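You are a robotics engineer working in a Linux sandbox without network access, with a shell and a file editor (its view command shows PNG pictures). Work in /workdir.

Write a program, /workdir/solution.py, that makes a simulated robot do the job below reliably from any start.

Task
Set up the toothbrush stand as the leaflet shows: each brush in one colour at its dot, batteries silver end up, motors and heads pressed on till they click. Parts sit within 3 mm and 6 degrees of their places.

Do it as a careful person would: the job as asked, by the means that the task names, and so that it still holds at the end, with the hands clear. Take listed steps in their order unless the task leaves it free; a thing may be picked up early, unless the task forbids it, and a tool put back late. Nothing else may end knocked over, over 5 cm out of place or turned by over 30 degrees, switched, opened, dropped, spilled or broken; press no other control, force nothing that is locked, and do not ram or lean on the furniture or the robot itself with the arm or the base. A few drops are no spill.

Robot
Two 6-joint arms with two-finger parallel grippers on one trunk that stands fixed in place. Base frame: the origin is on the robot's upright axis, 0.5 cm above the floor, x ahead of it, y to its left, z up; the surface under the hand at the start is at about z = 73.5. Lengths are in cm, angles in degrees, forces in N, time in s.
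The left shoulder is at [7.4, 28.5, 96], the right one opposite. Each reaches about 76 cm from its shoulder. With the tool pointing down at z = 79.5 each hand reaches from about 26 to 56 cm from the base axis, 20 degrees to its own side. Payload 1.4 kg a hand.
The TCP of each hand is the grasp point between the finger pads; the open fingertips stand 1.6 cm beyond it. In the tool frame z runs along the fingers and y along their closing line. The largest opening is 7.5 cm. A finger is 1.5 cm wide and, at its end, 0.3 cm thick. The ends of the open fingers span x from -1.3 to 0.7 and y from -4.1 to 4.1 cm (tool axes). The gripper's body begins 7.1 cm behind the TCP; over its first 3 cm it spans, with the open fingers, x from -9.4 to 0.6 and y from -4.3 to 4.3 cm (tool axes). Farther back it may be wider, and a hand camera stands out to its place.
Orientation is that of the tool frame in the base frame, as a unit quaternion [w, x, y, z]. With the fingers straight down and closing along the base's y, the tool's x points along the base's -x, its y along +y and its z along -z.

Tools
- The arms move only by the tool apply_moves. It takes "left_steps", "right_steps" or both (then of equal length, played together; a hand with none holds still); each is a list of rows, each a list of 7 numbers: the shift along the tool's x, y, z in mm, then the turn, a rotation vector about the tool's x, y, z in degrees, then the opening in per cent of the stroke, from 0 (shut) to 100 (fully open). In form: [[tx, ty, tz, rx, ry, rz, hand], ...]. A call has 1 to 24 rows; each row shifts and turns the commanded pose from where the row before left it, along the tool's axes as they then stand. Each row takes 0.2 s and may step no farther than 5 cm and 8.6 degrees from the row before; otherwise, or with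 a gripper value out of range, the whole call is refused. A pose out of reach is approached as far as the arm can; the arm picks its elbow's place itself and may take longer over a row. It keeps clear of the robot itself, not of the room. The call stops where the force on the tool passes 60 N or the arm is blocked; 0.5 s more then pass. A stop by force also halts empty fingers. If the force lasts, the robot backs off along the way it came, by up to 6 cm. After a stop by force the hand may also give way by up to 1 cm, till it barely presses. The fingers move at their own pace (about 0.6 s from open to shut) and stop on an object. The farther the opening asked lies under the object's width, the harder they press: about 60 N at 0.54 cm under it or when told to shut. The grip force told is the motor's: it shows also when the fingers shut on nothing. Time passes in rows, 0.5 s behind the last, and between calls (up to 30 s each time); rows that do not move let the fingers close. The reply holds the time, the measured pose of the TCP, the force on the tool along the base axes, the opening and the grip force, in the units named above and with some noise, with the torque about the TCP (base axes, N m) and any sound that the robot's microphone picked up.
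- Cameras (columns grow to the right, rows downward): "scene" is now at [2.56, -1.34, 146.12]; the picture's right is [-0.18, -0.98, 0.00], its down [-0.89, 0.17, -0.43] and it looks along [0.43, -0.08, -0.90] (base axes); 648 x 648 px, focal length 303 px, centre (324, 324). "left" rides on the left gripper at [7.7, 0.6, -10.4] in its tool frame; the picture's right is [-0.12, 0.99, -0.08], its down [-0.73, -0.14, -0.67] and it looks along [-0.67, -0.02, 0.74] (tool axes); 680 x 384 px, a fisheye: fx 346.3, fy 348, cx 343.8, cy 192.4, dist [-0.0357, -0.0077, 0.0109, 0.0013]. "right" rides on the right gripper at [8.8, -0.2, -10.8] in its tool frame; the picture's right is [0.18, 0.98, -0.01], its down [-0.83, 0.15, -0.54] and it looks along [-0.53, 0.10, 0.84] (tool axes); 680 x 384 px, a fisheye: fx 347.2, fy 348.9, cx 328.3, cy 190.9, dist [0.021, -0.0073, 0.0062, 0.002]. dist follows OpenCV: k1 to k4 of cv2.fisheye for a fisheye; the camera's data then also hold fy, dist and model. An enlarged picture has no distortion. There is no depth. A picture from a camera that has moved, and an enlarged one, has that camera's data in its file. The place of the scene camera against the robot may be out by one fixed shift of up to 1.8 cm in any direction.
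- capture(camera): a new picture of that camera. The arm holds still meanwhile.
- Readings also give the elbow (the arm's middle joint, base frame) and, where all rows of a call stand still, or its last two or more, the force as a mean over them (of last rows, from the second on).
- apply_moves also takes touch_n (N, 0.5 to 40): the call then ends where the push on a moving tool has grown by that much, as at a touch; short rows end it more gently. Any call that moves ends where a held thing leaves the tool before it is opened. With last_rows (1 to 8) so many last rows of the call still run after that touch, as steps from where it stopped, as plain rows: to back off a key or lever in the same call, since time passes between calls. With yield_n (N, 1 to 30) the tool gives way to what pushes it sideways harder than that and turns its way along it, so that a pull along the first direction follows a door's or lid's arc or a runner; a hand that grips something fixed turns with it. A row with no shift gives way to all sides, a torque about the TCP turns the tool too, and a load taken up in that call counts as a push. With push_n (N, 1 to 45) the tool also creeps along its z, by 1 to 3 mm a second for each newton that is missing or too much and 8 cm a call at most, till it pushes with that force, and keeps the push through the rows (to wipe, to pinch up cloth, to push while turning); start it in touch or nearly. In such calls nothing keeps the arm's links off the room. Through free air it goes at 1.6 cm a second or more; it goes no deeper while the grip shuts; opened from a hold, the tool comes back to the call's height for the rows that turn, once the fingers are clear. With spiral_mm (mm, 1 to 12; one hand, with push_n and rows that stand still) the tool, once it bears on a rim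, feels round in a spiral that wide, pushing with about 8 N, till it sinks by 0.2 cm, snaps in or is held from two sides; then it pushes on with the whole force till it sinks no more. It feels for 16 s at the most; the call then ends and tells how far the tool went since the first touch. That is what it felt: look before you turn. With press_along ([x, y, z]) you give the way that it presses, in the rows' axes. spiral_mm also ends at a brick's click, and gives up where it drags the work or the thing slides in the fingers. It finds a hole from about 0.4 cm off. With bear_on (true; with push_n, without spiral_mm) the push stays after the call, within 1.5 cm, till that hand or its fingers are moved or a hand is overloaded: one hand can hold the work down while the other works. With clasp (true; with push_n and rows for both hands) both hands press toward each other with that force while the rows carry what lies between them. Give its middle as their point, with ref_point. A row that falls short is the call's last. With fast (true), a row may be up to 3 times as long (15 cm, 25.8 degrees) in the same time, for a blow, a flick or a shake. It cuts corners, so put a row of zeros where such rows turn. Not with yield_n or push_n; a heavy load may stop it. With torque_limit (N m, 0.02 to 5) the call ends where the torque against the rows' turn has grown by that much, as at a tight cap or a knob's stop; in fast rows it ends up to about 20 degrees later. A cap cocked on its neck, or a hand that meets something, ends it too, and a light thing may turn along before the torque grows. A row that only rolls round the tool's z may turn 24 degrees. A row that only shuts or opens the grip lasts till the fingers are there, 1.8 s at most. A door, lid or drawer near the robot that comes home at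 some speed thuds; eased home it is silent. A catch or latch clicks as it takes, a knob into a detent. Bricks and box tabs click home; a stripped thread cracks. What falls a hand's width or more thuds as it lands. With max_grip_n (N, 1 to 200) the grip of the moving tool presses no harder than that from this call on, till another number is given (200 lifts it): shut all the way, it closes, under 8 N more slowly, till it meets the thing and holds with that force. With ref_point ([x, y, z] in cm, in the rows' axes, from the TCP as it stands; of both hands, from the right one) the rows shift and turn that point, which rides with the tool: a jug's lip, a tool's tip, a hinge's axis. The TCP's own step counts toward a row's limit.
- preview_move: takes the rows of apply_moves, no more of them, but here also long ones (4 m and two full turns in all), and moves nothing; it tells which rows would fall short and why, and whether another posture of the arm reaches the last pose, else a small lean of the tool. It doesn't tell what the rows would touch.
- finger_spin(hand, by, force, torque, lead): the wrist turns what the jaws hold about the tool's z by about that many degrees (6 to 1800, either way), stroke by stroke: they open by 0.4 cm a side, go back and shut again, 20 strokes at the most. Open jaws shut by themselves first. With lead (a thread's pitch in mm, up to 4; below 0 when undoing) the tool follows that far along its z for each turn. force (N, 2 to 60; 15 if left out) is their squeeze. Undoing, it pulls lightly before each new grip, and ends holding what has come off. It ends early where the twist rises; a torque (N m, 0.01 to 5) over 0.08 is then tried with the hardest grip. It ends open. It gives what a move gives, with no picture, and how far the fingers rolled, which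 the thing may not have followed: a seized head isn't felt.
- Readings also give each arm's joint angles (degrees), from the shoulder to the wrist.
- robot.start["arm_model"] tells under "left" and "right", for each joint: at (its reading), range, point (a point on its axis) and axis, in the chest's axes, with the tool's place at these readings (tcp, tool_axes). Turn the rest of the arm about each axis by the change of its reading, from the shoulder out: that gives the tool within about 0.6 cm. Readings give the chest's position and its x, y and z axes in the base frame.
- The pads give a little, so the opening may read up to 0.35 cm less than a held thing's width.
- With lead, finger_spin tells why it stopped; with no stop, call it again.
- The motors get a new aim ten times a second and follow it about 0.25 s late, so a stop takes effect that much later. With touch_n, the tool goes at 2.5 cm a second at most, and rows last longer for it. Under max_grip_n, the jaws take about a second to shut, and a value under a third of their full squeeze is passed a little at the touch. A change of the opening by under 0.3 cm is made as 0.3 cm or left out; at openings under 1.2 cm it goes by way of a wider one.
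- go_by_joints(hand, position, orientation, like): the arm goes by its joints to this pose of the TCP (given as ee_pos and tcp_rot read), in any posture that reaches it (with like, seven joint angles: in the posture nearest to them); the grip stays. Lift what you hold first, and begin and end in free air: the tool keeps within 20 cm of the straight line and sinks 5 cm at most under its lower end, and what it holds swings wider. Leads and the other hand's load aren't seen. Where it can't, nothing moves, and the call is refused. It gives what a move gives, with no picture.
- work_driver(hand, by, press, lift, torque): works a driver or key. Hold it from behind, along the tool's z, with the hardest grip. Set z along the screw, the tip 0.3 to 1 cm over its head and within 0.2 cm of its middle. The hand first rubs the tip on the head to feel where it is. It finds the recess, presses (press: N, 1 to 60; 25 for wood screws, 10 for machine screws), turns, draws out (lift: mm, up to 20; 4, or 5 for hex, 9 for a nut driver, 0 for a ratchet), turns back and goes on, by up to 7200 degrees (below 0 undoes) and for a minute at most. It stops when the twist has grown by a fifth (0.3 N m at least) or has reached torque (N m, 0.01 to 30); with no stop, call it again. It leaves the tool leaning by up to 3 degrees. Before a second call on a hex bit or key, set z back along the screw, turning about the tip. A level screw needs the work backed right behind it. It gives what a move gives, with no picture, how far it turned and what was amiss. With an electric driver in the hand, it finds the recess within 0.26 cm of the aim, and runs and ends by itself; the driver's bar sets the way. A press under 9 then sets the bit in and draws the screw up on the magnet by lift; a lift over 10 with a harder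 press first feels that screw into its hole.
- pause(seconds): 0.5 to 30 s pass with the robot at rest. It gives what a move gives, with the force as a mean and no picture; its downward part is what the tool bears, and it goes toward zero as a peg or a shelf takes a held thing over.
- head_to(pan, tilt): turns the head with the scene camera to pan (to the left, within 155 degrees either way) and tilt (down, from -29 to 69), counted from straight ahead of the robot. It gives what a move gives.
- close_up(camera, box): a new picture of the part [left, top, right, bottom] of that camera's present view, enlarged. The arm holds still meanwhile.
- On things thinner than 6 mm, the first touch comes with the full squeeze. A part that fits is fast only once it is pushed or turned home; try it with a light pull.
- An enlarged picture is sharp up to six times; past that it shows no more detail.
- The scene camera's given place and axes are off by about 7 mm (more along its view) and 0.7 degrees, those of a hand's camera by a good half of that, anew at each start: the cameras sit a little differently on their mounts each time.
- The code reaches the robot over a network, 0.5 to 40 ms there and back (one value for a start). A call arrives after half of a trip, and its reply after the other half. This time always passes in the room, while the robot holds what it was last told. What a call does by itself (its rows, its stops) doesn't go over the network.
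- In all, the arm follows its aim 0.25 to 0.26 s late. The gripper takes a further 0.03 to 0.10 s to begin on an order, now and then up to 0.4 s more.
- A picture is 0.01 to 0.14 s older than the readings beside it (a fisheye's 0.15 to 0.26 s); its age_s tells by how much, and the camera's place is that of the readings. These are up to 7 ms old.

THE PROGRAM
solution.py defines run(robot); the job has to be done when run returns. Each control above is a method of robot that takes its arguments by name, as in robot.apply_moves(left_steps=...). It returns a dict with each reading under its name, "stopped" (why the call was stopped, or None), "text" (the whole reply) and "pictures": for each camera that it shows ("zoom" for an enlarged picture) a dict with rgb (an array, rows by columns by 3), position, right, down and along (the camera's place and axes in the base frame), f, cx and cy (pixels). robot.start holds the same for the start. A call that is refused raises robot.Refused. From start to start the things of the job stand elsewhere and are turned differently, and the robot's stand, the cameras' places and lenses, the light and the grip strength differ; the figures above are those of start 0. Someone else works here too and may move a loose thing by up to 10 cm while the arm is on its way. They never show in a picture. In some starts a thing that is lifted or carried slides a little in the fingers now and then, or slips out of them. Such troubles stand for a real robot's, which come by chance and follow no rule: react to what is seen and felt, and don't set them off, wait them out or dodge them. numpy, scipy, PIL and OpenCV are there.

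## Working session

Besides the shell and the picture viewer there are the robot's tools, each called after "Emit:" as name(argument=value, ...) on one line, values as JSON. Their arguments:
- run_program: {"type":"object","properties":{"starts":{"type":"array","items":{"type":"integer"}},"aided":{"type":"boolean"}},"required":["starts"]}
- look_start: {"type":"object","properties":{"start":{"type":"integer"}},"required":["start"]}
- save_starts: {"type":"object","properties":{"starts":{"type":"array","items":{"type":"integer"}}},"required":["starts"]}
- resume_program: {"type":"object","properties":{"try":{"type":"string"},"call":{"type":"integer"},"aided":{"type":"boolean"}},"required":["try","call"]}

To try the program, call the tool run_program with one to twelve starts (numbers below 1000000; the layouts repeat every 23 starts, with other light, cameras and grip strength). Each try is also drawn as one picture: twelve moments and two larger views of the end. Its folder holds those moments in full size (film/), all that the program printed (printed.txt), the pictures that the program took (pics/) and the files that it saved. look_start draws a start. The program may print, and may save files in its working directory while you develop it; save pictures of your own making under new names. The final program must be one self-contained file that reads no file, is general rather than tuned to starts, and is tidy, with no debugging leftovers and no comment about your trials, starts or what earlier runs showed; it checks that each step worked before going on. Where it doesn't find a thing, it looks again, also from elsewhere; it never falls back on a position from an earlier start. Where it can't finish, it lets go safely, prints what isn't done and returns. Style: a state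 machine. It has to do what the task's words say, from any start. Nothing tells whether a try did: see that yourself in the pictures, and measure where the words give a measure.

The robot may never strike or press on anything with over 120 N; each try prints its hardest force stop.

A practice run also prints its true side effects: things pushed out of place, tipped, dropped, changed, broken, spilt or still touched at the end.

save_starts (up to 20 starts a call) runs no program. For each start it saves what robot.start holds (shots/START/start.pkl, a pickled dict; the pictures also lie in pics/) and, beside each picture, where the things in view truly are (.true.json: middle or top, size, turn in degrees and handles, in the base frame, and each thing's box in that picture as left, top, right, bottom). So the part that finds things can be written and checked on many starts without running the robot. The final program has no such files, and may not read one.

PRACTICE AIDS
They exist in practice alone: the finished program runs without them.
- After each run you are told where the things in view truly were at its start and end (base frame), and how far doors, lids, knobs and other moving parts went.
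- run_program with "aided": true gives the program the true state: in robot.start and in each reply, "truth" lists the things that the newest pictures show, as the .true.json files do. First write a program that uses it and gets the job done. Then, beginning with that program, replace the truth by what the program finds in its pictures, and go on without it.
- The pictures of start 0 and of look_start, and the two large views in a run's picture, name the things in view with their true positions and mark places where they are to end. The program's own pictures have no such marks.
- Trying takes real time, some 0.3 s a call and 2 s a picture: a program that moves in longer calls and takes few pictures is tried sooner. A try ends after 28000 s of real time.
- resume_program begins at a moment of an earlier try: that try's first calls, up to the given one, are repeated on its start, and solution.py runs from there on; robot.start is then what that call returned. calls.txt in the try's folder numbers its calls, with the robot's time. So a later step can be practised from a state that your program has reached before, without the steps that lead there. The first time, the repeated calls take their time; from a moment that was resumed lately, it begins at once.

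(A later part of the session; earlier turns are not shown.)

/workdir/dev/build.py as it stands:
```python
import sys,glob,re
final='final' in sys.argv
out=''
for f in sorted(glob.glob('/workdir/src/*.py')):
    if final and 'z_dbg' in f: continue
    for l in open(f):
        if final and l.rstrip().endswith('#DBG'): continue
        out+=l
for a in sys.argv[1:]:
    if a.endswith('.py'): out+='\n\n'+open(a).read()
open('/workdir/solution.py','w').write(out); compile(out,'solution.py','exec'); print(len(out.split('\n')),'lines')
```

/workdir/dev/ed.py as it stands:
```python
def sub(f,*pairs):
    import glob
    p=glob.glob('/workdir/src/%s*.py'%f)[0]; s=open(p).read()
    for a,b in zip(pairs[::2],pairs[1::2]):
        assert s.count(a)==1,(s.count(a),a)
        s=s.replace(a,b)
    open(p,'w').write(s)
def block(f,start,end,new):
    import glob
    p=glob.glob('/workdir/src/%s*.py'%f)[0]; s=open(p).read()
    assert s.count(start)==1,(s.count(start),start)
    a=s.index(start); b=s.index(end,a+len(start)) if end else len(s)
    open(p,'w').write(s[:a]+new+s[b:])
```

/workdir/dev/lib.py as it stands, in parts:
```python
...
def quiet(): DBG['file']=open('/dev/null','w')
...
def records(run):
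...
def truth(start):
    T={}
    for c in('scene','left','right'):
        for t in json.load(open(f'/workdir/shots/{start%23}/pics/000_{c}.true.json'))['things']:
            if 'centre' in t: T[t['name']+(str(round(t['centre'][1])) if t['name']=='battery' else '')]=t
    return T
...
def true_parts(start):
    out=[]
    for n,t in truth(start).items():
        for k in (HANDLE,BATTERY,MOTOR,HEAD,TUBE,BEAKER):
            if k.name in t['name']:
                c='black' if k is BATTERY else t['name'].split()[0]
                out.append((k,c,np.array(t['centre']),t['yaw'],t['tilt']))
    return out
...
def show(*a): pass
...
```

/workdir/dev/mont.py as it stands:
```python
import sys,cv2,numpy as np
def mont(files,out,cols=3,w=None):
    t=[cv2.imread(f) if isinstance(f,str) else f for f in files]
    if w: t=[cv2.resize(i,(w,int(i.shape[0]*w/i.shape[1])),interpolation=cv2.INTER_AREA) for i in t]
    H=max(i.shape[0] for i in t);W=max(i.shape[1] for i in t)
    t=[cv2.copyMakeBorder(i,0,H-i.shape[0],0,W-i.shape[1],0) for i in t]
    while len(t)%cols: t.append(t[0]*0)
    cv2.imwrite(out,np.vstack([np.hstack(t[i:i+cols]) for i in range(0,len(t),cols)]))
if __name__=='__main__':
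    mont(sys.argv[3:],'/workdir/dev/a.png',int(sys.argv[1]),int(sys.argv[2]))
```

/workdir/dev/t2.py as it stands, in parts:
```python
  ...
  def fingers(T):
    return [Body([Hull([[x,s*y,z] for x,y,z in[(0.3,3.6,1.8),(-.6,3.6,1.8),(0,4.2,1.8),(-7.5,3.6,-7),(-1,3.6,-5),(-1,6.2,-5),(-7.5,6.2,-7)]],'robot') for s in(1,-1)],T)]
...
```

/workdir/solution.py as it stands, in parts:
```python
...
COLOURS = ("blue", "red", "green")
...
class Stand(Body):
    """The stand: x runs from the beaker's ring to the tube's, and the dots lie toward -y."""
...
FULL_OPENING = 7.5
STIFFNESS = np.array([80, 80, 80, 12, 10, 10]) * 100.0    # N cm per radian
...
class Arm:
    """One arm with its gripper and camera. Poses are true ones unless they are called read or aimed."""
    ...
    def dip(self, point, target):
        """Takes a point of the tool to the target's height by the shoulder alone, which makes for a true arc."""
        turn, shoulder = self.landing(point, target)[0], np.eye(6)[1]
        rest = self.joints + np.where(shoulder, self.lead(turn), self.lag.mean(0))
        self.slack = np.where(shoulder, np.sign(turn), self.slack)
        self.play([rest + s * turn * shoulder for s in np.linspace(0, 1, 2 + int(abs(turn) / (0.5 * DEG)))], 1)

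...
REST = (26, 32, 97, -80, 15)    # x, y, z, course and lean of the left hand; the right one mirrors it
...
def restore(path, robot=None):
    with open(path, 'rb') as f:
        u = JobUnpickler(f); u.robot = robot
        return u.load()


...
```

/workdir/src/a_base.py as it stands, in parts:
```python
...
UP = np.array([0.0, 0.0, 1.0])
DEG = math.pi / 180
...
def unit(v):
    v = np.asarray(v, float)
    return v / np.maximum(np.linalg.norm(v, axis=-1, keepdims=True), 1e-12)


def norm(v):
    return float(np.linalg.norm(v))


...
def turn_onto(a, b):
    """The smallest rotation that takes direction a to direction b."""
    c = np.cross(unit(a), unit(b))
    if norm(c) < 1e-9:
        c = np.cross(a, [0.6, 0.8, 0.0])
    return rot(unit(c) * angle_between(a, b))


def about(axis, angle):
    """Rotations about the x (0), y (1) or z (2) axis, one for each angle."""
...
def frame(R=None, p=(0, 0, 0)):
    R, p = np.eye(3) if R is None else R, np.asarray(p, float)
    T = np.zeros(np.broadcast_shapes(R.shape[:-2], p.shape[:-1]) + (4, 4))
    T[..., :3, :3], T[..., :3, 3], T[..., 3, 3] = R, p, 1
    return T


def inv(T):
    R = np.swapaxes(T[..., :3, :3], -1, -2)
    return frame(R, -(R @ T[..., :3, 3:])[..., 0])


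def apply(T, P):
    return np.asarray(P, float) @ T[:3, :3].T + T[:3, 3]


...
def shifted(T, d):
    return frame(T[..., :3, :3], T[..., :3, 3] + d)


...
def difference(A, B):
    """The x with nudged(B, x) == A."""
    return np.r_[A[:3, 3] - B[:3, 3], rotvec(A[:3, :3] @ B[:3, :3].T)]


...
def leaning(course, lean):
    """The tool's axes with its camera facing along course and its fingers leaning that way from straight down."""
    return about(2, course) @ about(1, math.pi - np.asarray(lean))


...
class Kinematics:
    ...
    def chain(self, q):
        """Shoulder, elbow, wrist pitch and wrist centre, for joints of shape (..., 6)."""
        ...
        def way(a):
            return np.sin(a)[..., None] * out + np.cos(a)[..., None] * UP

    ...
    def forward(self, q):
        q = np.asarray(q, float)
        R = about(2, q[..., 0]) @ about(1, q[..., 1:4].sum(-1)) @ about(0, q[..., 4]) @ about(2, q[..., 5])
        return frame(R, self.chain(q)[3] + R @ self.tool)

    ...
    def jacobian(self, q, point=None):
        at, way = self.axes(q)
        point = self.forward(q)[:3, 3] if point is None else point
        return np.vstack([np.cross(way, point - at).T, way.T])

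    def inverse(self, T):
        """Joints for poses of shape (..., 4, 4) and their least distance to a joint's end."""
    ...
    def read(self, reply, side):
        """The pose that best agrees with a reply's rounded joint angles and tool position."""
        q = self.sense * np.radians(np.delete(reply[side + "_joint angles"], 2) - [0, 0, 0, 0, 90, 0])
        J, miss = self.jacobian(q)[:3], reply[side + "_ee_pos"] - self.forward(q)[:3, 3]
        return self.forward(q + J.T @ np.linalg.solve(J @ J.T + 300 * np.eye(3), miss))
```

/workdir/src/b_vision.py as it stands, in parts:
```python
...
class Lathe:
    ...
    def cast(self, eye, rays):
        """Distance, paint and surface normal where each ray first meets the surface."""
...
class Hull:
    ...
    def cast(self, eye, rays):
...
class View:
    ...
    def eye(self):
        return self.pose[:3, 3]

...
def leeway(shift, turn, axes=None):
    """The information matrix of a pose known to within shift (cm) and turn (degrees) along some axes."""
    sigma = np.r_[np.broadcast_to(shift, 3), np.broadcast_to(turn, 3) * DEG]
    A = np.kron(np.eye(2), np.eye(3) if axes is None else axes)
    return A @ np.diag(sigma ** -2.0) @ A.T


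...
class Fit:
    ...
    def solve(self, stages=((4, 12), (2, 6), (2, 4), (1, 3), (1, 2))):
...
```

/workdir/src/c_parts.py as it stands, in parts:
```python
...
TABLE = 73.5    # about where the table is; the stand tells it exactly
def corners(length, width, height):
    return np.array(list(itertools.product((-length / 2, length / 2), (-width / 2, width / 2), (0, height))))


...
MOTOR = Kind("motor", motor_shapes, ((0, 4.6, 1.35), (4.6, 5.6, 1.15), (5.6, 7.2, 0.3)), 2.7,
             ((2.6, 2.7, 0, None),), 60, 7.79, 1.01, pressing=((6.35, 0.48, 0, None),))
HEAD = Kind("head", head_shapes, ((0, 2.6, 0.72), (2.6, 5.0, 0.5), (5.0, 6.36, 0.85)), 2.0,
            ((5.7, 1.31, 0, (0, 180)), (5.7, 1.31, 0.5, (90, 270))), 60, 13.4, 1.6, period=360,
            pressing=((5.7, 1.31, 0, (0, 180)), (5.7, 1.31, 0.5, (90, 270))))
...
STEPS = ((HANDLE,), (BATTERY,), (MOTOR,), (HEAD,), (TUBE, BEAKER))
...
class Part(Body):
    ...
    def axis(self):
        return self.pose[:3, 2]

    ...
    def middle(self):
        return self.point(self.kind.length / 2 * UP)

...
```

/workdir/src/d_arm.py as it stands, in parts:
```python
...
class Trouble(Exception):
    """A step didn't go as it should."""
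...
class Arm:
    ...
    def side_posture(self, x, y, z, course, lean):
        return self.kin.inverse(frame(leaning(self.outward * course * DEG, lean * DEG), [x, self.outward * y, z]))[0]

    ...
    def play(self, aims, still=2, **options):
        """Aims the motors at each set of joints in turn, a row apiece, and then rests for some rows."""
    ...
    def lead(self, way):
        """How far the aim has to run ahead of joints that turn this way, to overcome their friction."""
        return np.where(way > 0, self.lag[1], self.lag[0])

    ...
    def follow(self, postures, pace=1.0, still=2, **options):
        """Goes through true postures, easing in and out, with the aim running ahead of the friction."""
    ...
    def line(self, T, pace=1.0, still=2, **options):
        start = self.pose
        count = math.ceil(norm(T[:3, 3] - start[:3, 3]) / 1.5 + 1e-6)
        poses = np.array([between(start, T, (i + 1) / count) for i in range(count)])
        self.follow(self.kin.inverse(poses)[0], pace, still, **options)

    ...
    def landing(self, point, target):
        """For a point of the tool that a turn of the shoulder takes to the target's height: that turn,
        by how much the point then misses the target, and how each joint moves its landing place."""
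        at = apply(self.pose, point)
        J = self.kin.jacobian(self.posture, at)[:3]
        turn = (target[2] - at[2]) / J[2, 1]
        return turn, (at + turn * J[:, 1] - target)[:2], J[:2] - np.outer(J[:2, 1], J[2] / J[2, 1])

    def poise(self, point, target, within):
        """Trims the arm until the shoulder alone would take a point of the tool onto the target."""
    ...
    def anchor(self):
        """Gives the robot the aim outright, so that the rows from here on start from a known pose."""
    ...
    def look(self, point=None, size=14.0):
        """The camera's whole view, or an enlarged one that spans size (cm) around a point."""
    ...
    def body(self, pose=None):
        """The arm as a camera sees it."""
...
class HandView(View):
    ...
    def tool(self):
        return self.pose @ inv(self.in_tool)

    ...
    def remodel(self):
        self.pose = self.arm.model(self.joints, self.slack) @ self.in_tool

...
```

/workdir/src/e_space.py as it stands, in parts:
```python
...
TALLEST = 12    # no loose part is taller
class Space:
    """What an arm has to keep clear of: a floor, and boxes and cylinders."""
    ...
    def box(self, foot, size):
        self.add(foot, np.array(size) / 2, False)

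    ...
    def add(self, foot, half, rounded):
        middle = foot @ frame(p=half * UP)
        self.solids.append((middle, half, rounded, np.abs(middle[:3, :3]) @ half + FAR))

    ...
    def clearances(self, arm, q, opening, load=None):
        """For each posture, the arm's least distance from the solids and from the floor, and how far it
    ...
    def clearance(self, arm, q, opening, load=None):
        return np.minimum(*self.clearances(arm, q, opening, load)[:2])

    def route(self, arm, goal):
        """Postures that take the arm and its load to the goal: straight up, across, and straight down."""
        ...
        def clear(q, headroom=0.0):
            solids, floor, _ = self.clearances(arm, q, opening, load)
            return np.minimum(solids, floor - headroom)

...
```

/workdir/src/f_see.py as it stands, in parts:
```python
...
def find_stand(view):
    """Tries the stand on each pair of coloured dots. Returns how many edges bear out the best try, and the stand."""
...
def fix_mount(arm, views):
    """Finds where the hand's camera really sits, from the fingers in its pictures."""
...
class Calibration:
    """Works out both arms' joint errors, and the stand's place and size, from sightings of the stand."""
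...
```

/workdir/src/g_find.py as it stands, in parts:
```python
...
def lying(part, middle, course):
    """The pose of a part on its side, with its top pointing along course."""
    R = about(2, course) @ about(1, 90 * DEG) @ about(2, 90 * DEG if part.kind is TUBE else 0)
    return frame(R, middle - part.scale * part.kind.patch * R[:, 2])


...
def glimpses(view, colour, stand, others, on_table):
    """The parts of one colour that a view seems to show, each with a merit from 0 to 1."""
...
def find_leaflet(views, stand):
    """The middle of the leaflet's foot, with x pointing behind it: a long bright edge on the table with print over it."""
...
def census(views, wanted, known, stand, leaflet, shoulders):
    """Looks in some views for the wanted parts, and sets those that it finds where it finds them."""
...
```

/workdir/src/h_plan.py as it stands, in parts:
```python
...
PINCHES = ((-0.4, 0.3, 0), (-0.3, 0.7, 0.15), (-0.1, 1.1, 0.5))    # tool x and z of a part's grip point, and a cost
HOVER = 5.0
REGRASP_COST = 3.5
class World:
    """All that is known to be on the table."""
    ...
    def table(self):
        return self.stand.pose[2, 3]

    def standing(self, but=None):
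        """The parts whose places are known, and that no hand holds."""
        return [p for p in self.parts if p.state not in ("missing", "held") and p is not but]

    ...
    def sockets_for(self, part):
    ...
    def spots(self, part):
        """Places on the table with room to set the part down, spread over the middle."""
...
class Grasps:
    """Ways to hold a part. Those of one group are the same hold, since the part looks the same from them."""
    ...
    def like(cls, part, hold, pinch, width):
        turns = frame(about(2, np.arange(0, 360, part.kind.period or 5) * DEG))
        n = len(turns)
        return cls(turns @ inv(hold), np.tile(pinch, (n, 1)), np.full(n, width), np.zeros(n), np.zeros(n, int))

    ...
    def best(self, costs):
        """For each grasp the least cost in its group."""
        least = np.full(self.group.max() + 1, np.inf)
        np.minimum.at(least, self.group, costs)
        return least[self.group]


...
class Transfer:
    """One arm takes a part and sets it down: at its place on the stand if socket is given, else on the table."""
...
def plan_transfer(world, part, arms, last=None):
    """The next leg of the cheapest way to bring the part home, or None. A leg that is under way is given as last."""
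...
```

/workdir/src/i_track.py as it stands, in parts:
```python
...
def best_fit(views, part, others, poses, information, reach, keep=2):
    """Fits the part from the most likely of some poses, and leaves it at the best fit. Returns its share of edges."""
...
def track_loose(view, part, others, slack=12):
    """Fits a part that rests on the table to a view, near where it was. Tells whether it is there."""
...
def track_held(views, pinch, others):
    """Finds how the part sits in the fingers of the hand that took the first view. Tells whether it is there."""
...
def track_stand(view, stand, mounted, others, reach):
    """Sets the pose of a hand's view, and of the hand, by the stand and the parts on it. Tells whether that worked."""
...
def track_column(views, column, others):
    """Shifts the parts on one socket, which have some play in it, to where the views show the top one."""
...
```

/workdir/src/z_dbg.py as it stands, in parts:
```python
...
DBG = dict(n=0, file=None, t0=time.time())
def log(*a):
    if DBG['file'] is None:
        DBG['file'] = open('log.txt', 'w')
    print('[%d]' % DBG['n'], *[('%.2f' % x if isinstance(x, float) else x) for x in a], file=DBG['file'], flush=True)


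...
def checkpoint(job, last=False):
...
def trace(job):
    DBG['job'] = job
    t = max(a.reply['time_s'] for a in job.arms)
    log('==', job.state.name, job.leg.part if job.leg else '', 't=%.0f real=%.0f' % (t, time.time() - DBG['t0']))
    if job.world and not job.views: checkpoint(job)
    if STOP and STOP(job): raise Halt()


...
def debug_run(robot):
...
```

```bash
cd /workdir && cat > dev/p2.py <<'E'
import sys; sys.path.insert(0,'/workdir/dev')
from ed import sub, block
sub('h_', """    def every(cls, part):
        kind, rows, groups = part.kind, [], {}
        for (height, width, cost, spins), (x, z, price), angle in itertools.product(kind.grips, PINCHES, range(-135, 136, 5)):
""", """    def every(cls, part, grips):
        kind, rows, groups = part.kind, [], {}
        for (height, width, cost, spins), (x, z, price), angle in itertools.product(grips, PINCHES, range(-135, 136, 5)):
""")
block('h_', "def plan_transfer(", None, '''class Planner:
    """Finds the cheapest next leg for one part. If a hand holds the part, last is the leg that is under way."""

    def __init__(self, world, part, arms, last):
        self.world, self.part = world, part
        self.spaces = {arm: world.space(but=part) for arm in arms}
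        for arm, space in self.spaces.items():
            space.arm(arm.other, arm.other.rest)
        self.first = self.every = Grasps.every(part, part.kind.pressing if part.state == "placed" else part.kind.grips)
        if part.state == "held":
            self.first = Grasps.like(part, last.arm.hold, last.pinch, last.width)
            self.takes = {last.arm: self.first.cost}
        else:
            self.takes = {arm: self.rate(self.first, arm, part.pose, HOVER) + self.first.cost for arm in arms}
            if last:
                turned = np.linalg.norm((part.pose @ self.first.tool - last.arm.pose)[:, :3, :3], axis=(1, 2))
                self.takes[last.arm] -= 0.8 * np.exp(-(turned / 0.3) ** 2)

    def rate(self, grasps, arm, pose, lift, fine=False):
        costs = grasps.rate(arm, self.spaces[arm], pose, lift, fine)
        for failed in self.part.failures:
            unlike = np.linalg.norm((pose @ grasps.tool - failed) * [1, 1, 1, 0.06], axis=(1, 2))
            costs += 2 * np.exp(-(unlike / 0.7) ** 2)
        return costs

    def transfer(self, cost, arm, i, goal, socket):
        return Transfer(cost, self.part, arm, self.first.tool[i], self.first.pinch[i], self.first.width[i], goal, socket)

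    def legs(self, pose, socket, lift, then=0.0):
        """For each arm that can, its best way to set the part down at a pose, if what follows costs that much."""
        first, found = self.first, []
        for arm, take in self.takes.items():
            if np.isfinite(take.min() + then):
                put = self.rate(first, arm, pose, lift, socket is not None)
                costs = take + first.best(put) + then
                i = costs.argmin()
                j = np.where(first.group == first.group[i], put, np.inf).argmin()
                found.append(self.transfer(costs[i], arm, i, pose @ first.tool[j] @ inv(first.tool[i]), socket))
        return [leg for leg in found if np.isfinite(leg.cost)]

    def rests(self, may_lie):
        """Poses in which the part can be left on the table."""
        part = self.part
        for spot in self.world.spots(part):
            yield from (frame(about(2, a * DEG), spot) for a in range(0, part.kind.period or 1, 45))
            if may_lie:
                yield from (lying(part, spot + part.scale * part.kind.radius * UP, a * DEG) for a in range(0, 360, 30))

    def press(self):
        """The best hold for pressing the part on: the one that bends the soft wrist least."""
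        found = []
        for arm, take in self.takes.items():
            pitch = arm.kin.chain(arm.kin.inverse(self.part.pose @ self.first.tool)[0])[2]
            costs = take + np.linalg.norm((pitch - self.part.middle)[:, :2], axis=1) / 3
            found.append(self.transfer(costs.min(), arm, costs.argmin(), self.part.pose, self.part.socket))
        return cheapest(found)

    def homeward(self):
        """The leg that takes the part home or, if that is cheaper, to where it can be taken anew."""
        world, part, every = self.world, self.part, self.every
        homes = {s: shifted(world.home(part, s), part.scale * part.kind.drop * UP) for s in world.sockets_for(part)}
        lift = part.kind.entry - part.kind.drop + 2.5
        found = [leg for socket, pose in homes.items() for leg in self.legs(pose, socket, lift)]
        least = min(take.min() for take in self.takes.values()) + REGRASP_COST
        if homes and min([leg.cost for leg in found] + [np.inf]) > least + 2:
            puts = {arm: every.cost + every.best(np.min([self.rate(every, arm, pose, lift, True) for pose in homes.values()], 0))
                    for arm in self.spaces}
            for pose in self.rests(not part.upright) if np.isfinite(list(puts.values())).any() else ():
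                then = min((self.rate(every, arm, pose, HOVER) + put).min() for arm, put in puts.items())
                if least + then < min([leg.cost for leg in found] + [np.inf]):
                    found += self.legs(pose, None, HOVER, then + REGRASP_COST)
        return cheapest(found)

    def aside(self, shun=None):
        """The leg that leaves the part on the table, well away from the point to be shunned."""
        poses = [pose for pose in self.rests(not self.part.upright) if shun is None or norm(pose[:3, 3] - shun) > 16]
        return cheapest([leg for pose in poses for leg in self.legs(pose, None, HOVER, 2 - 2 * pose[2, 2])])


def cheapest(legs):
    return min((leg for leg in legs if np.isfinite(leg.cost)), key=lambda leg: leg.cost, default=None)
''')
sub('b_', "        self.levels, self.robot = {}, []\n", "        self.levels, self.glimpses, self.robot = {}, {}, []\n")
sub('g_', """        for merit, part in glimpses(view, colour, stand, others, on_table):
            groups.append((merit - (0.25 if part.upright or part.kind is MOTOR else 0.33), part, view))
""", """        if colour not in view.glimpses:
            view.glimpses[colour] = glimpses(view, colour, stand, others, on_table)
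        for merit, part in view.glimpses[colour]:
            groups.append((merit - (0.25 if part.upright or part.kind is MOTOR else 0.33), copy.copy(part), view))
""")
sub('z_', "levels={}, paints=None", "levels={}, glimpses={}, drawn=None, paints=None")
E
python3 dev/p2.py; cat > src/k_job.py <<'E'


# ----------------------------------------------------------------- the job

SWEEP = ((38, 9, 97, -58, 15), (40, 8, 101, -30, 22), (40, 8, 96, 60, 20), (28, 18, 101, 0, 5), (30, 30, 98, -10, 3),
         (40, 28, 98, 40, 22), (40, 28, 96, 75, 20), (40, 28, 96, 105, 20), REST)

# Where a part that met the rim is tried next: so far away from the camera, and so far to the side.
FEELING = ((0, 0), (0, 0), (0.1, 0), (-0.1, 0), (0.25, 0), (-0.25, 0), (0.05, 0.1), (-0.05, -0.1))
MOST_TROUBLES = 30
MOST_FAILURES = 8       # with one part
MOST_SEARCHES = 6       # for one part
HARDEST_PRESS = 54


def outlooks(arm, point, reaches, leans, asides=(0,), tilt=28):
    """True postures from which the hand's camera has the point in the open part of its view."""
    course, lean, reach, aside = (g.ravel() for g in np.meshgrid(np.arange(-180, 180, 15), leans, reaches, asides))
    R = leaning(course * DEG, lean * DEG)
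    ray = (about(1, -tilt * DEG) @ about(0, aside * DEG))[..., 2]
    T = frame(R, point - (R @ (arm.mount[:3, 3] + reach[:, None] * ray)[..., None])[..., 0])
    q, room = arm.kin.inverse(T)
    return q[(room > 4 * DEG) & (np.abs(q[:, 0]) < 100 * DEG)]


class State(Enum):
    SURVEY = auto()
    CALIBRATE = auto()
    FIND = auto()
    CHOOSE = auto()
    SEARCH = auto()
    APPROACH = auto()
    GRASP = auto()
    CARRY = auto()
    SET_DOWN = auto()
    ALIGN = auto()
    INSERT = auto()
    PRESS = auto()
    RELEASE = auto()
    CHECK = auto()
    RECOVER = auto()
    INSPECT = auto()
    FINISH = auto()
    DONE = auto()


class Job:
    """The state machine: each state is a method that returns the next state."""

    def __init__(self, robot):
        self.robot, self.state = robot, State.SURVEY
        self.arms = [Arm(robot, side) for side in ("left", "right")]
        self.arms[0].other, self.arms[1].other = self.arms[::-1]
        self.views, self.world, self.leg, self.troubles = [], None, None, 0
        self.lookers = []       # the working hand, and the other one while it watches

    def run(self):
        while self.state is not State.DONE:
            trace(self)  #DBG
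            try:
                self.state = getattr(self, self.state.name.lower())()
            except (Trouble, self.robot.Refused) as trouble:
                print(f"{self.state.name.lower()}: {trouble}")
                log('TROUBLE', trouble)  #DBG
                self.troubles += 1
                self.state = State.RECOVER if self.troubles < MOST_TROUBLES else State.FINISH

    # What the states share.

    def travel(self, arm, goals, space=None):
        """Takes an arm to the first of some postures that it finds a free way to. Tells whether there was one."""
        for goal in goals[:6]:
            if np.abs(goal - arm.posture).max() < 1.5 * DEG:
                return True
            path = (space or self.world.space(arm.other)).route(arm, goal)
            if path is not None:
                arm.follow(path, 0.8 if arm.held else 1.0, 3)
                return True
        return False

    def park(self, arm, space=None):
        if not self.travel(arm, [arm.rest], space):
            self.travel(arm.other, [arm.other.rest], space)
            self.travel(arm, [arm.rest], space)

    def hover(self, arm, T, height):
        """Takes an arm to about that height over a pose."""
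        goals = [self.above(arm, T, h) for h in (height, height + 3, height - 1.5)]
        if not self.travel(arm, goals):
            self.park(arm.other)
            if not self.travel(arm, goals):
                raise Trouble("there is no free way for the arm")

    def above(self, arm, T, height):
        """The posture as nearly that far above a pose as the arm can rise."""
        q, room = arm.kin.inverse(shifted(T, np.linspace(height, 0, 12)[:, None] * UP))
        return q[np.argmax(room > min(2.5 * DEG, room.max() - 1e-6))]

    def bodies(self, but=None):
        return [self.world.stand, *self.world.standing(but)]

    def sight(self, arms, point, size, reach, but=None):
        """Lets hands look at a point and take their bearings from the stand. Returns the views that showed it."""
        mounted = [p for p in self.world.standing(but) if p.state != "loose"]
        others = [p for p in self.world.parts if p.state != "missing"]
        views = [view for view in [arm.look(point, size) for arm in arms]
                 if track_stand(view, self.world.stand, mounted, [p for p in others if p not in mounted], reach) or reach < 1]
        column = [p for p in self.world.column(self.leg.socket) if p is not but]
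        if column and reach < 1:
            track_column(views, column, [self.world.stand, *others])
        return views

    def post_watch(self, point, T):
        """Sends the idle hand to where it sees a point from the side, while the other works there with its tool at T."""
        worker, arm = self.leg.arm, self.leg.arm.other
        space = self.world.space(worker)
        for height in (0, HOVER + 3):
            space.arm(worker, self.above(worker, T, height))
        q = outlooks(arm, point, (24, 32, 42, 54, 68), range(-10, 71, 16), (-25, 0, 25))
        q = q[space.clearance(arm, q, arm.gap) > 3]
        lines = (arm.kin.forward(q) @ arm.mount)[:, :3, 3] - point
        away = np.linalg.norm(lines, axis=1)
        screens = [worker.body(T), *(b for b in self.bodies() if b not in self.world.column(self.leg.socket))]
        probes = point + corners(1.2, 1.2, 1.6) + 0.1 * UP
        seen = np.mean([cast(screens, probe, unit(lines))[0] > away for probe in probes], axis=0)
        across = np.abs(np.cross(unit(lines), unit((point - (T @ worker.mount)[:3, 3]) * [1, 1, 0]))[:, 2])
        merit = seen ** 2 * (across + 0.2) / (1 + away / 80) - 0.03 * np.abs(q - arm.posture).sum(1)
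        if self.travel(arm, q[np.argsort(-merit)], space) and self.sight([arm], point - 3 * UP, 30, 1.5):
            self.lookers.append(arm)
        if len(q): i = merit.argmax(); log('watch', len(self.lookers), seen[i], across[i], away[i])  #DBG

    def widest_gap(self, arm, T, leg):
        """The opening that leaves the fingers the most room, on their way down to a pose, from all things."""
        space = self.world.space(arm.other, but=leg.part)
        q = np.array([self.above(arm, T, h) for h in (0, 1.5, 3, HOVER)])
        gaps = np.minimum(leg.width + np.arange(0.8, 3.3, 0.4), FULL_OPENING)
        rooms = []
        for gap in gaps:
            solids, floor, _ = space.clearances(arm, q, gap)
            rooms.append(min((gap - leg.width) / 2, solids.min() + 0.05 * gap, 3 * floor.min() + 0.4) + 0.01 * gap)
        return gaps[np.argmax(rooms)]

    def home_pose(self):
        return frame(self.leg.goal[:3, :3], self.world.home(self.leg.part, self.leg.socket)[:3, 3])

    def mouth(self):
        return self.home_pose()[:3, 3] + self.leg.part.scale * self.leg.part.kind.entry * UP

    def watch_held(self):
        """Sees how the part sits in the fingers, together with its place if that is on the stand."""
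        arm, part = self.leg.arm, self.leg.part
        point, size = part.point(0.3 * part.kind.length * UP), part.kind.length + 4
        views = [arm.look(point, size)] if self.leg.socket is None else self.sight(self.lookers, point, size, 0.3)
        if arm.opening < 0.3 or not track_held(views, self.leg.pinch, self.bodies()):
            raise Trouble(f"the {part} isn't in the fingers as it should be")

    def plan(self, part):
        """The next leg for a part, or None."""
        if part.state == "missing" or len(part.failures) >= MOST_FAILURES:
            return None
        planner = Planner(self.world, part, self.arms, self.leg)
        return planner.press() if part.state == "placed" else planner.homeward()

    def clear_way(self, part):
        """A leg that takes away a neighbour which keeps the hands from a part, or None."""
        loose = [p for p in self.world.standing(part) if p.state == "loose"] if part.state == "loose" else []
        for neighbour in sorted(loose, key=lambda p: norm(p.middle - part.middle))[:3]:
            neighbour.state = "missing"
            helps = self.plan(part)
            neighbour.state = "loose"
            leg = helps and Planner(self.world, neighbour, self.arms, self.leg).aside(part.middle)
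            if leg:
                return leg
        return None

    def count_parts(self, views):
        world = self.world
        wanted = [p for p in world.parts if p.state == "missing"]
        census(views, wanted, world.standing(), world.stand, world.leaflet, [arm.kin.base for arm in self.arms])

    # The states.

    def survey(self):
        """Each hand in turn photographs its half of the table from a safe height."""
        self.views = []
        for arm in self.arms:
            arm.follow([arm.rest])
            arm.anchor()
        for arm in self.arms:
            for spot in SWEEP:
                arm.follow([arm.side_posture(*spot)], still=3)
                self.views.append(arm.look())
            fix_mount(arm, self.views[-len(SWEEP):])
        return State.CALIBRATE

    def calibrate(self):
        """Finds the stand, and learns from views of it how far each arm is from where it reads."""
        stand = max((find_stand(v) for v in self.views), key=lambda found: found[0])[1]
        if stand is None:
            raise Trouble("the stand isn't to be seen")
        calibration = Calibration(self.arms, stand)
        for reach in (45, 20):
            calibration.sightings.clear()
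            for view in self.views:
                view.remodel()
                calibration.add(view, reach)
            calibration.solve()
        for arm in self.arms:
            space = Space(TABLE + 15, arm.other)
            space.box(frame(p=[63, 0, TABLE]), (22, 200, 30))
            for y in (-60, 60):
                space.box(frame(p=[30, y, TABLE]), (100, 20, 80))
            q = outlooks(arm, stand.point(3 * UP), (26, 32, 38, 46, 56), range(-20, 56, 12), (-25, 0, 25))
            q = q[space.clearance(arm, q, FULL_OPENING) > 2.5]
            for _ in range(3):
                used = [s[1] for s in calibration.sightings if s[0] is arm] + [arm.joints]
                novelty = np.linalg.norm((q[:, None] - used) * [2, 1.5, 1, 1, 1, 0.6], axis=2).min(1)
                if self.travel(arm, q[np.argsort(-novelty)], space):
                    calibration.add(arm.look(stand.point(3 * UP), 36), 30)
            self.park(arm, space)
        calibration.solve()
        self.world = World(stand)
        return State.FIND

    def find(self):
        """Finds the leaflet and the parts in the pictures of the survey."""
        world = self.world
        for view in self.views:
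            view.remodel()
        world.leaflet = find_leaflet(self.views, world.stand)
        self.count_parts(self.views)
        world.holder = [p.middle for p in world.standing() if p.kind is HEAD and p.upright]
        world.marks = [p.middle[:2] for p in world.standing()] + list(world.stand.point(corners(30, 9.5, 0))[:, :2])
        checkpoint(self, True)  #DBG
        self.views = []
        return State.CHOOSE

    def choose(self):
        """Plans the next leg, in the leaflet's order."""
        parts = self.world.parts
        held = next((p for p in parts if p.state == "held"), None)
        todo = next(filter(None, ([p for p in parts if p.kind in step and p.state != "home"] for step in STEPS)), [])
        todo.sort(key=lambda p: (len(p.failures) // 2, not (self.leg and p is self.leg.part)))
        if held:
            leg = not self.leg.pecks and self.plan(held) or Planner(self.world, held, self.arms, self.leg).aside()
        elif not todo:
            return State.INSPECT
        elif any(p.state == "missing" and not p.sought for p in parts):
            return State.SEARCH
        else:
            leg = next(filter(None, itertools.chain(map(self.plan, todo), map(self.clear_way, todo))), None)
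        if not leg:
            return State.SEARCH if any(p.state == "missing" and p.sought < 3 for p in todo) else State.FINISH
        self.leg = leg
        log('leg', leg.part, leg.arm.side, 'cost', leg.cost, 'g', math.atan2(-leg.grasp[2, 0], -leg.grasp[2, 2]) / DEG, leg.pinch[2], leg.socket, leg.goal[:3, 3])  #DBG
        return State.CARRY if held else State.APPROACH

    def search(self):
        """Looks for the missing parts: where they were last seen, and then all over the table."""
        world, views, chance = self.world, [], np.random.default_rng(self.troubles)
        missing = [p for p in world.parts if p.state == "missing"]
        last = [p.middle[:2] for p in missing if p.pose is not None]
        grid = [np.array(spot) + chance.uniform(-5, 5, 2) for spot in itertools.product((20, 42, 64), range(-50, 51, 25))]
        grid.sort(key=lambda spot: min(norm(spot - p) for p in last or [world.stand.pose[:2, 3]]))
        for part in missing:
            part.sought += 1
        for spot in 2 * last + grid:
            arm, point = self.arms[int(spot[1] < 0)], np.r_[spot, world.table]
            self.park(arm.other)
            space = world.space(arm.other)
            q = outlooks(arm, point, (30, 36, 44, 54), range(-20, 45, 12), (-20, 0, 20), 32)
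            solids, floor, beyond = space.clearances(arm, q, FULL_OPENING)
            lines = (arm.kin.forward(q) @ arm.mount)[:, :3, 3] - point
            novelty = np.linalg.norm(lines[:, None] + point - [point, *(v.eye for v in views)], axis=2).min(1)
            merit = (np.minimum(novelty, 18) + 15 * unit(lines)[:, 2] - 0.3 * np.linalg.norm(lines, axis=1)
                     + chance.uniform(0, 2 * missing[0].sought, len(q)))
            order = [i for i in np.argsort(-merit) if solids[i] > 2.5 and floor[i] > TALLEST + 1 and beyond[i] < 0]
            if self.travel(arm, q[order], space):
                arm.grip(FULL_OPENING)
                arm.local = np.eye(4)
                views.append(arm.look())
                if len(views) > 1:
                    self.count_parts(views)
            if all(p.state != "missing" for p in missing):
                break
        return State.CHOOSE

    def approach(self):
        """Takes the hand over the part, and sees that it is still there."""
        leg = self.leg
        arm, part, before = leg.arm, leg.part, leg.part.pose
        self.park(arm.other)
        self.lookers = [arm]
        if part.state == "loose":
            arm.local = np.eye(4)
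        arm.gap = self.widest_gap(arm, part.pose @ leg.grasp, leg)
        self.hover(arm, part.pose @ leg.grasp, HOVER + 2)
        if part.state == "placed":
            self.sight([arm], part.pose[:3, 3], 24, 1.0)
        elif not track_loose(arm.look(part.middle, part.kind.length + 6), part, self.bodies(part)):
            raise part.lost()
        moved = difference(part.pose, before)
        return State.CHOOSE if norm(moved[:3]) > 1.2 or norm(moved[3:]) > 12 * DEG else State.GRASP

    def grasp(self):
        """Lowers the open fingers around the part, centres them by sight and shuts them."""
        leg = self.leg
        arm, part = leg.arm, leg.part
        grip = apply(leg.grasp, leg.pinch)
        T = part.pose @ leg.grasp
        arm.gap = self.widest_gap(arm, T, leg)
        arm.follow([self.above(arm, T, h) for h in (HOVER, 3.5, 2, 0)], 0.35, 3)
        for attempt in range(3):
            arm.poise(leg.pinch, apply(part.pose, grip), 0.12)
            if abs(apply(arm.pose, leg.pinch)[2] - apply(part.pose, grip)[2]) > 0.25:
                arm.dip(leg.pinch, apply(part.pose, grip))
            if part.state == "placed":
                self.sight([arm], part.middle, part.kind.length + 4, 0.4)
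            elif not track_loose(arm.look(part.middle, part.kind.length + 4), part, self.bodies(part), 5):
                raise part.lost()
            miss = apply(inv(arm.pose) @ part.pose, grip) - leg.pinch
            log('grasp miss', miss, 'gap', arm.gap)  #DBG
            if np.abs(miss).max() < 0.28 + 0.05 * attempt:
                break
        arm.grip(leg.width + 0.6)
        arm.grip(0, part.kind.squeeze)
        log('closed', arm.opening, leg.width, arm.reply[arm.side + '_grip_force'])  #DBG
        if not max(leg.width - 0.7, 0.15) < arm.opening < leg.width + 0.7:
            raise Trouble(f"the fingers didn't get the {part}")
        planned, seen = inv(leg.grasp), inv(arm.pose) @ part.pose
        R = turn_onto(planned[:3, 2], seen[:3, 2] * [1, 0, 1]) @ planned[:3, :3]
        arm.held, arm.hold, arm.heard = part, frame(R, apply(seen, grip) * [1, 0, 1] - R @ grip), ""
        if part.state == "placed":
            return State.PRESS
        part.state = "held"
        arm.follow([self.above(arm, arm.pose, h) for h in (1.5, 3)], 0.5, 0)
        return State.CARRY

    def carry(self):
        """Takes the part over its place, and sees how it sits in the fingers."""
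        leg = self.leg
        arm, part, before = leg.arm, leg.part, leg.arm.hold
        self.lookers = [arm]
        self.hover(arm, leg.goal @ inv(arm.hold), 3.0 if leg.socket is None else part.kind.entry - part.kind.drop + 3.0)
        if leg.socket is not None:
            if not self.sight([arm], leg.goal[:3, 3], 30, 1.2):
                raise Trouble("the stand isn't where it was")
            self.post_watch(self.mouth(), leg.goal @ inv(arm.hold))
        self.watch_held()
        if norm(difference(arm.hold, before)[3:]) > 8 * DEG:
            return State.CHOOSE
        return State.SET_DOWN if leg.socket is None else State.ALIGN

    def set_down(self):
        arm = self.leg.arm
        arm.line(shifted(self.leg.goal, 1.5 * UP) @ inv(arm.hold), 0.5, 0)
        arm.line(shifted(self.leg.goal, -0.8 * UP) @ inv(arm.hold), 0.15)
        log('set down', difference(arm.held.pose, self.leg.goal) / np.repeat([1, DEG], 3))  #DBG
        return State.RELEASE

    def align(self):
        """Poises the part's foot just over the mouth of its place, by sight."""
        leg = self.leg
        arm, mouth = leg.arm, self.mouth()
        q = arm.kin.inverse(frame(leg.goal[:3, :3], mouth) @ inv(arm.hold))[0]
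        q[1] += 0.8 / arm.kin.jacobian(q, mouth)[2, 1]
        arm.line(arm.kin.forward(q), 0.25, 3)
        away = unit((mouth - (arm.pose @ arm.mount)[:3, 3]) * [1, 1, 0])
        feel = np.dot(FEELING[leg.pecks], [away, np.cross(UP, away)])
        for attempt in range(5):
            arm.poise(arm.hold[:3, 3], self.mouth() + feel, 0.04)
            self.watch_held()
            miss = arm.landing(arm.hold[:3, 3], self.mouth() + feel)[1]
            log('poised', miss, leg.part.pose[2, 3] - mouth[2], 'tilt', leg.part.axis[:2] / DEG)  #DBG
            if norm(miss) < 0.055 + 0.015 * attempt:
                break
        return State.INSERT

    def insert(self):
        """Lowers the part into its place, or lifts it again if it meets the rim."""
        leg = self.leg
        arm, part, kind = leg.arm, leg.part, leg.part.kind
        for depth in (0.7, 1.3):
            if part.pose[2, 3] > self.mouth()[2] - 0.4:
                arm.dip(arm.hold[:3, 3], self.mouth() - depth * UP)
                log('dipped', part.pose[:3, 3] - self.mouth())  #DBG
        self.watch_held()
        log('seen at', part.pose[:3, 3] - self.mouth())  #DBG
        if part.pose[2, 3] > self.mouth()[2] - 0.3 or norm((part.pose[:3, 3] - self.mouth())[:2]) > 0.5:
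            leg.pecks += 1
            arm.dip(arm.hold[:3, 3], self.mouth() + 1.8 * UP)
            if leg.pecks == len(FEELING):
                raise Trouble(f"the {part} doesn't go in")
            return State.ALIGN
        home = self.home_pose()
        arm.line(shifted(home, (part.scale * kind.drop or -0.4) * UP) @ inv(arm.hold), 0.15)
        log('sunk', part.pose[:3, 3] - home[:3, 3], 'tilt', part.axis[:2] / DEG, arm.force)  #DBG
        lever = arm.kin.chain(arm.posture)[2] - part.middle
        return State.PRESS if kind.pressing and norm(lever[:2]) < 7 else State.RELEASE

    def press(self):
        """Presses the part straight down, harder and harder, till it clicks."""
        arm, part = self.leg.arm, self.leg.part
        per_newton = -arm.kin.jacobian(arm.posture, part.pose[:3, 3])[2] / STIFFNESS
        rest, start = arm.joints + arm.lead(per_newton) * [0, 1, 1, 0, 0, 0], part.pose
        for force in range(4, HARDEST_PRESS + 12, 4):
            arm.play([rest + f * per_newton for f in (force - 2, force)], 1)
            gone = part.pose[:3, 3] - start[:3, 3]
            log('press', force, difference(part.pose, start) / np.repeat([1, DEG], 3), arm.force, arm.opening)  #DBG
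            if arm.heard_click or arm.force[2] > HARDEST_PRESS - 2 or norm(gone) > 1.8 + 0.025 * force:
                break
        return State.RELEASE

    def release(self):
        """Eases the arm, opens the fingers and lifts them clear."""
        leg = self.leg
        arm, part, strain = leg.arm, leg.part, leg.arm.strain
        part.clicked, arm.held = arm.heard_click, None
        part.state, part.socket = "loose" if leg.socket is None else "placed", leg.socket
        for share in (0.25, 0) if np.abs(strain).max() > 4 * DEG else (0,):
            arm.play([arm.joints + s * arm.strain for s in np.linspace(1, share, 5)[1:]], 1)
        arm.grip(self.widest_gap(arm, arm.pose, leg))
        arm.follow([self.above(arm, arm.pose, h) for h in np.linspace(1, HOVER + 1, 5)], 0.4, 3)
        return State.CHECK

    def check(self):
        """Sees where the part has come to rest."""
        leg = self.leg
        arm, part = leg.arm, leg.part
        if leg.socket is None:
            part.pose = leg.goal
            if not track_loose(arm.look(part.middle, part.kind.length + 6), part, self.bodies(part)):
                raise part.lost()
            return State.CHOOSE
        part.pose = self.home_pose()
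        views = self.sight(self.lookers, part.point(0.3 * part.kind.length * UP), part.kind.length + 9, 0.6, but=part)
        home = self.home_pose()
        poses = [shifted(home, h * UP) for h in np.arange(0, part.kind.entry + 0.3, 0.3)]
        share = best_fit(views, part, self.bodies(part), poses, lambda p: leeway([0.05, 0.05, 0.3], [1, 1, 8]), 0.3)
        off = difference(part.pose, home)
        log('check', part, share, off / np.repeat([1, DEG], 3), part.clicked); show(views, [part], self.bodies(part))  #DBG
        if share < 0.35:
            raise part.lost()
        if part.clicked or not part.kind.pressing:
            part.state, part.pose = "home", home
        elif leg.pressing:
            raise Trouble(f"the {part} didn't click")
        return State.CHOOSE

    def recover(self):
        """Frees the hand after a trouble, and notes what it was trying."""
        if self.world is None:
            return State.SURVEY if self.troubles < 3 else State.FINISH
        for arm in self.arms:
            if self.leg and arm is self.leg.arm:
                part = self.leg.part
                part.failures.append(arm.pose)
                if arm.held and arm.opening < 0.15 + 0.3 * self.leg.width:
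                    part.lost()
                if part.state != "held":
                    arm.held = None
                    arm.grip(max(arm.gap, self.leg.width + 1.5))
            arm.follow([self.above(arm, arm.pose, h) for h in (1.5, 3, HOVER)], 0.4)
            arm.anchor()
        return State.CHOOSE

    def inspect(self):
        return State.FINISH

    def finish(self):
        for arm in self.arms:
            self.park(arm)
        left = [str(p) for p in self.world.parts if p.state != "home"]
        print("Not done: " + ", ".join(left) if left else "The stand is set up.")
        return State.DONE


def run(robot):
    return debug_run(robot)  #DBG
    Job(robot).run()
E
cat > dev/p3.py <<'E'
import sys; sys.path.insert(0,'/workdir/dev')
from ed import sub, block
sub('c_', "self.socket, self.clicked, self.searches = None, False, 0", "self.socket, self.clicked, self.sought = None, False, 0",
 """    def skin(self):""", '''    def lost(self):
        """Notes that the part isn't where it was thought to be, and returns that trouble."""
        self.state, self.socket, self.sought = "missing", None, 0
        return Trouble(f"the {self} isn't where it was")

    def skin(self):''')
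sub('d_', """    @property
    def force(self):""", """    @property
    def heard_click(self):
        return any(line.startswith("heard") and ("click" in line or "snap" in line) for line in self.heard.splitlines())

    @property
    def force(self):""", 'self.heard += reply["text"]', 'self.heard += reply["text"] + "\\n"')
sub('h_', "    pecks: int = 0\n", "    pressing: bool          # the part is at its place already, and has only to be pressed on\n    pecks: int = 0\n",
 "        return Transfer(cost, self.part, arm, self.first.tool[i], self.first.pinch[i], self.first.width[i], goal, socket)\n",
 "        first, part = self.first, self.part\n        return Transfer(cost, part, arm, first.tool[i], first.pinch[i], first.width[i], goal, socket, part.state == \"placed\")\n")
sub('k_', "MOST_TROUBLES = 30\n", "MOST_TROUBLES = 30\nMOST_TROUBLES = 8  #DBG\n", "MOST_SEARCHES = 6       # for one part\n", "")
E
python3 dev/p3.py; cat dev/t27.py; python3 - <<'E'
exec(open('/workdir/dev/lib.py').read())
R=records('/workdir/runs/017_start6')
print([e for e in R if e['n']==444][0]['r']['text'])
E
```

```text
exec(open('/workdir/dev/lib.py').read())
quiet(); base=restore('/workdir/dev/j0/job.pkl'); arms=base.arms
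for a in arms: a.set_errors(ERROR_MEAN)
def world_of(s):
    t=truth(s)['toothbrush stand']; k=t['size'][0]/30
    w=World(Stand(list(COLOURS),frame(about(2,t['yaw']*DEG),[*t['centre'][:2],t['foot_top_z'][0]]),k))
    if os.path.exists('/workdir/dev/j%d/job.pkl'%s): w.leaflet=restore('/workdir/dev/j%d/job.pkl'%s).leaflet
    for kind,c,m,yaw,tilt in true_parts(s):
        p=next(p for p in w.parts if p.kind is kind and p.colour==c and p.state=='missing'); p.scale=k; p.state='loose'
        R=about(2,yaw*DEG)@(about(1,90*DEG) if tilt>45 else np.eye(3)); p.pose=frame(R,m-k*kind.length/2*R[:,2]); w.marks.append(m[:2])
        if kind is HEAD: w.holder.append(m)
    w.marks+=list(w.stand.point(corners(30,9.5,0))[:,:2])
    return w
if __name__=='__main__':
  for s in map(int,sys.argv[1:]):
    w=world_of(s); out=[]; t0=time.time()
    for step in STEPS:
        for _ in range(8):
            todo=[p for p in w.parts if p.kind in step and p.state in('loose','placed')]
            if not todo: break
            T=[t for t in(plan_transfer(w,p,arms) for p in todo) if t]
            if not T:
                out.append('NONE:%s%s'%(todo[0],todo[0].middle[:2].round())); p=todo[0]; sk=(w.sockets_for(p) or [0])[0]; p.pose=w.home(p,sk); p.socket=sk; p.state='home'; continue
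            t=min(T,key=lambda t:t.cost); p=t.part; g=math.acos(-t.grasp[2,2])/DEG*np.sign(-t.grasp[2,0]+1e-9)
            if t.cost>3 or t.socket is None: out.append('%s%s%.0f/%.0f%s'%(p.kind.name[:2],t.arm.side[0].upper(),g,t.cost,'' if t.socket is not None else '>' if t.goal[2,2]>.9 else '>_'))
            p.pose=t.goal
            if t.socket is not None: p.pose=w.home(p,t.socket); p.socket=t.socket; p.state='placed' if p.kind.clicks and abs(g-8)>25 and p.state=='loose' else 'home'
    print(s,'%.0fs'%(time.time()-t0),*out)
time_s: 619.0
left_ee_pos: [26.24, 31.38, 97.54]
left_tcp_rot: [0.129, 0.64, 0.752, -0.094]
left_wrist_force: [3.2, -1.1, 2.2]
left_mean force: [2.97, -0.34, 1.6]
left_wrist_torque: [0.09, -0.05, -0.05]
left_opening: 5.56
left_grip_force: 0.1
left_joint angles: [-6.8, -16.9, 0.0, 118.7, 76.0, 71.7, -87.3]
left_elbow: [0.39, 29.3, 121.3]
right_ee_pos: [45.0, -1.25, 83.17]
right_tcp_rot: [-0.077, 0.714, -0.688, -0.1]
right_wrist_force: [3.7, 1.5, 36.3]
right_mean force: [3.75, 2.71, 36.07]
right_wrist_torque: [0.19, -0.07, 0.01]
right_opening: 2.66
right_grip_force: 57.9
right_joint angles: [36.2, 53.2, 0.0, 60.0, 60.0, 77.2, -55.1]
right_elbow: [24.71, -16.3, 111.81]
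right joints allow a turn about the tool's z of: [180.0, -60.0]
chest position: [-0.07, -0.01, 96.01]
chest axes: [[1.0, 0.0, 0.0005], [0.0, 1.0, 0.0], [-0.0005, 0.0, 1.0]]
heard: snap
```

```bash
cd /workdir && python3 dev/build.py && (python3 -m pyflakes solution.py 2>&1 | head; true) && cat > dev/t27.py <<'E'
exec(open('/workdir/dev/lib.py').read())
quiet()
class Fake:
    start=pickle.load(open('/workdir/shots/0/start.pkl','rb'))
def job_of(s):
    job=Job(Fake); t=truth(s)['toothbrush stand']; k=t['size'][0]/30
    w=job.world=World(Stand(list(COLOURS),frame(about(2,t['yaw']*DEG),[*t['centre'][:2],t['foot_top_z'][0]]),k))
    for f in sorted(glob.glob('/workdir/runs/*_start%d/job.pkl'%s))[-1:]: w.leaflet=restore(f).world and restore(f).world.leaflet if 'world' in restore(f).__dict__ else None
    for kind,c,m,yaw,tilt in true_parts(s):
        p=next(p for p in w.parts if p.kind is kind and p.colour==c and p.state=='missing'); p.scale=k; p.state='loose'
        R=about(2,yaw*DEG)@(about(1,90*DEG) if tilt>45 else np.eye(3)); p.pose=frame(R,m-k*kind.length/2*R[:,2]); w.marks.append(m[:2])
        if kind is HEAD: w.holder.append(m)
    w.marks+=list(w.stand.point(corners(30,9.5,0))[:,:2])
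    return job
if __name__=='__main__':
  for s in map(int,sys.argv[1:]):
    job=job_of(s); w=job.world; out=[]; t0=time.time()
    for step in STEPS:
        for _ in range(12):
            todo=[p for p in w.parts if p.kind in step and p.state in('loose','placed')]
            if not todo: break
            t=next(filter(None,itertools.chain(map(job.plan,todo),map(job.clear_way,todo))),None)
            if not t:
                out.append('NONE:%s%s%s'%(todo[0],todo[0].state,todo[0].middle[:2].round())); p=todo[0]; sk=(w.sockets_for(p) or [0])[0]; p.pose=w.home(p,sk); p.socket=sk; p.state='home'; continue
            p=t.part; g=math.acos(-t.grasp[2,2])/DEG*np.sign(-t.grasp[2,0]+1e-9)
            lever=norm((t.arm.kin.chain(t.arm.kin.inverse(t.goal@t.grasp)[0])[2]-t.goal[:3,3])[:2])
            if t.cost>3 or t.socket is None: out.append('%s%s%.0f/%.0f%s'%(p.kind.name[:2],t.arm.side[0].upper(),g,t.cost,'P%.0f'%lever if t.pressing else '' if t.socket is not None else '>' if t.goal[2,2]>.9 else '>_'))
            p.pose=t.goal
            if t.socket is not None: p.pose=w.home(p,t.socket); p.socket=t.socket; p.state='placed' if p.kind.pressing and lever>7 and p.state=='loose' else 'home'
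    print(s,'%.0fs'%(time.time()-t0),*out,flush=True)
E
python3 dev/t27.py 0 6 10
```

```text
2483 lines
python3.13: No module named pyflakes
0 6s moR-40/4 moL-40/4 moL-40/8>
6 2s moL-40/4 moL-40/4 moL55/4 heR40/4 heR25/3P5
10 2s moL70/5 moL55/4
```

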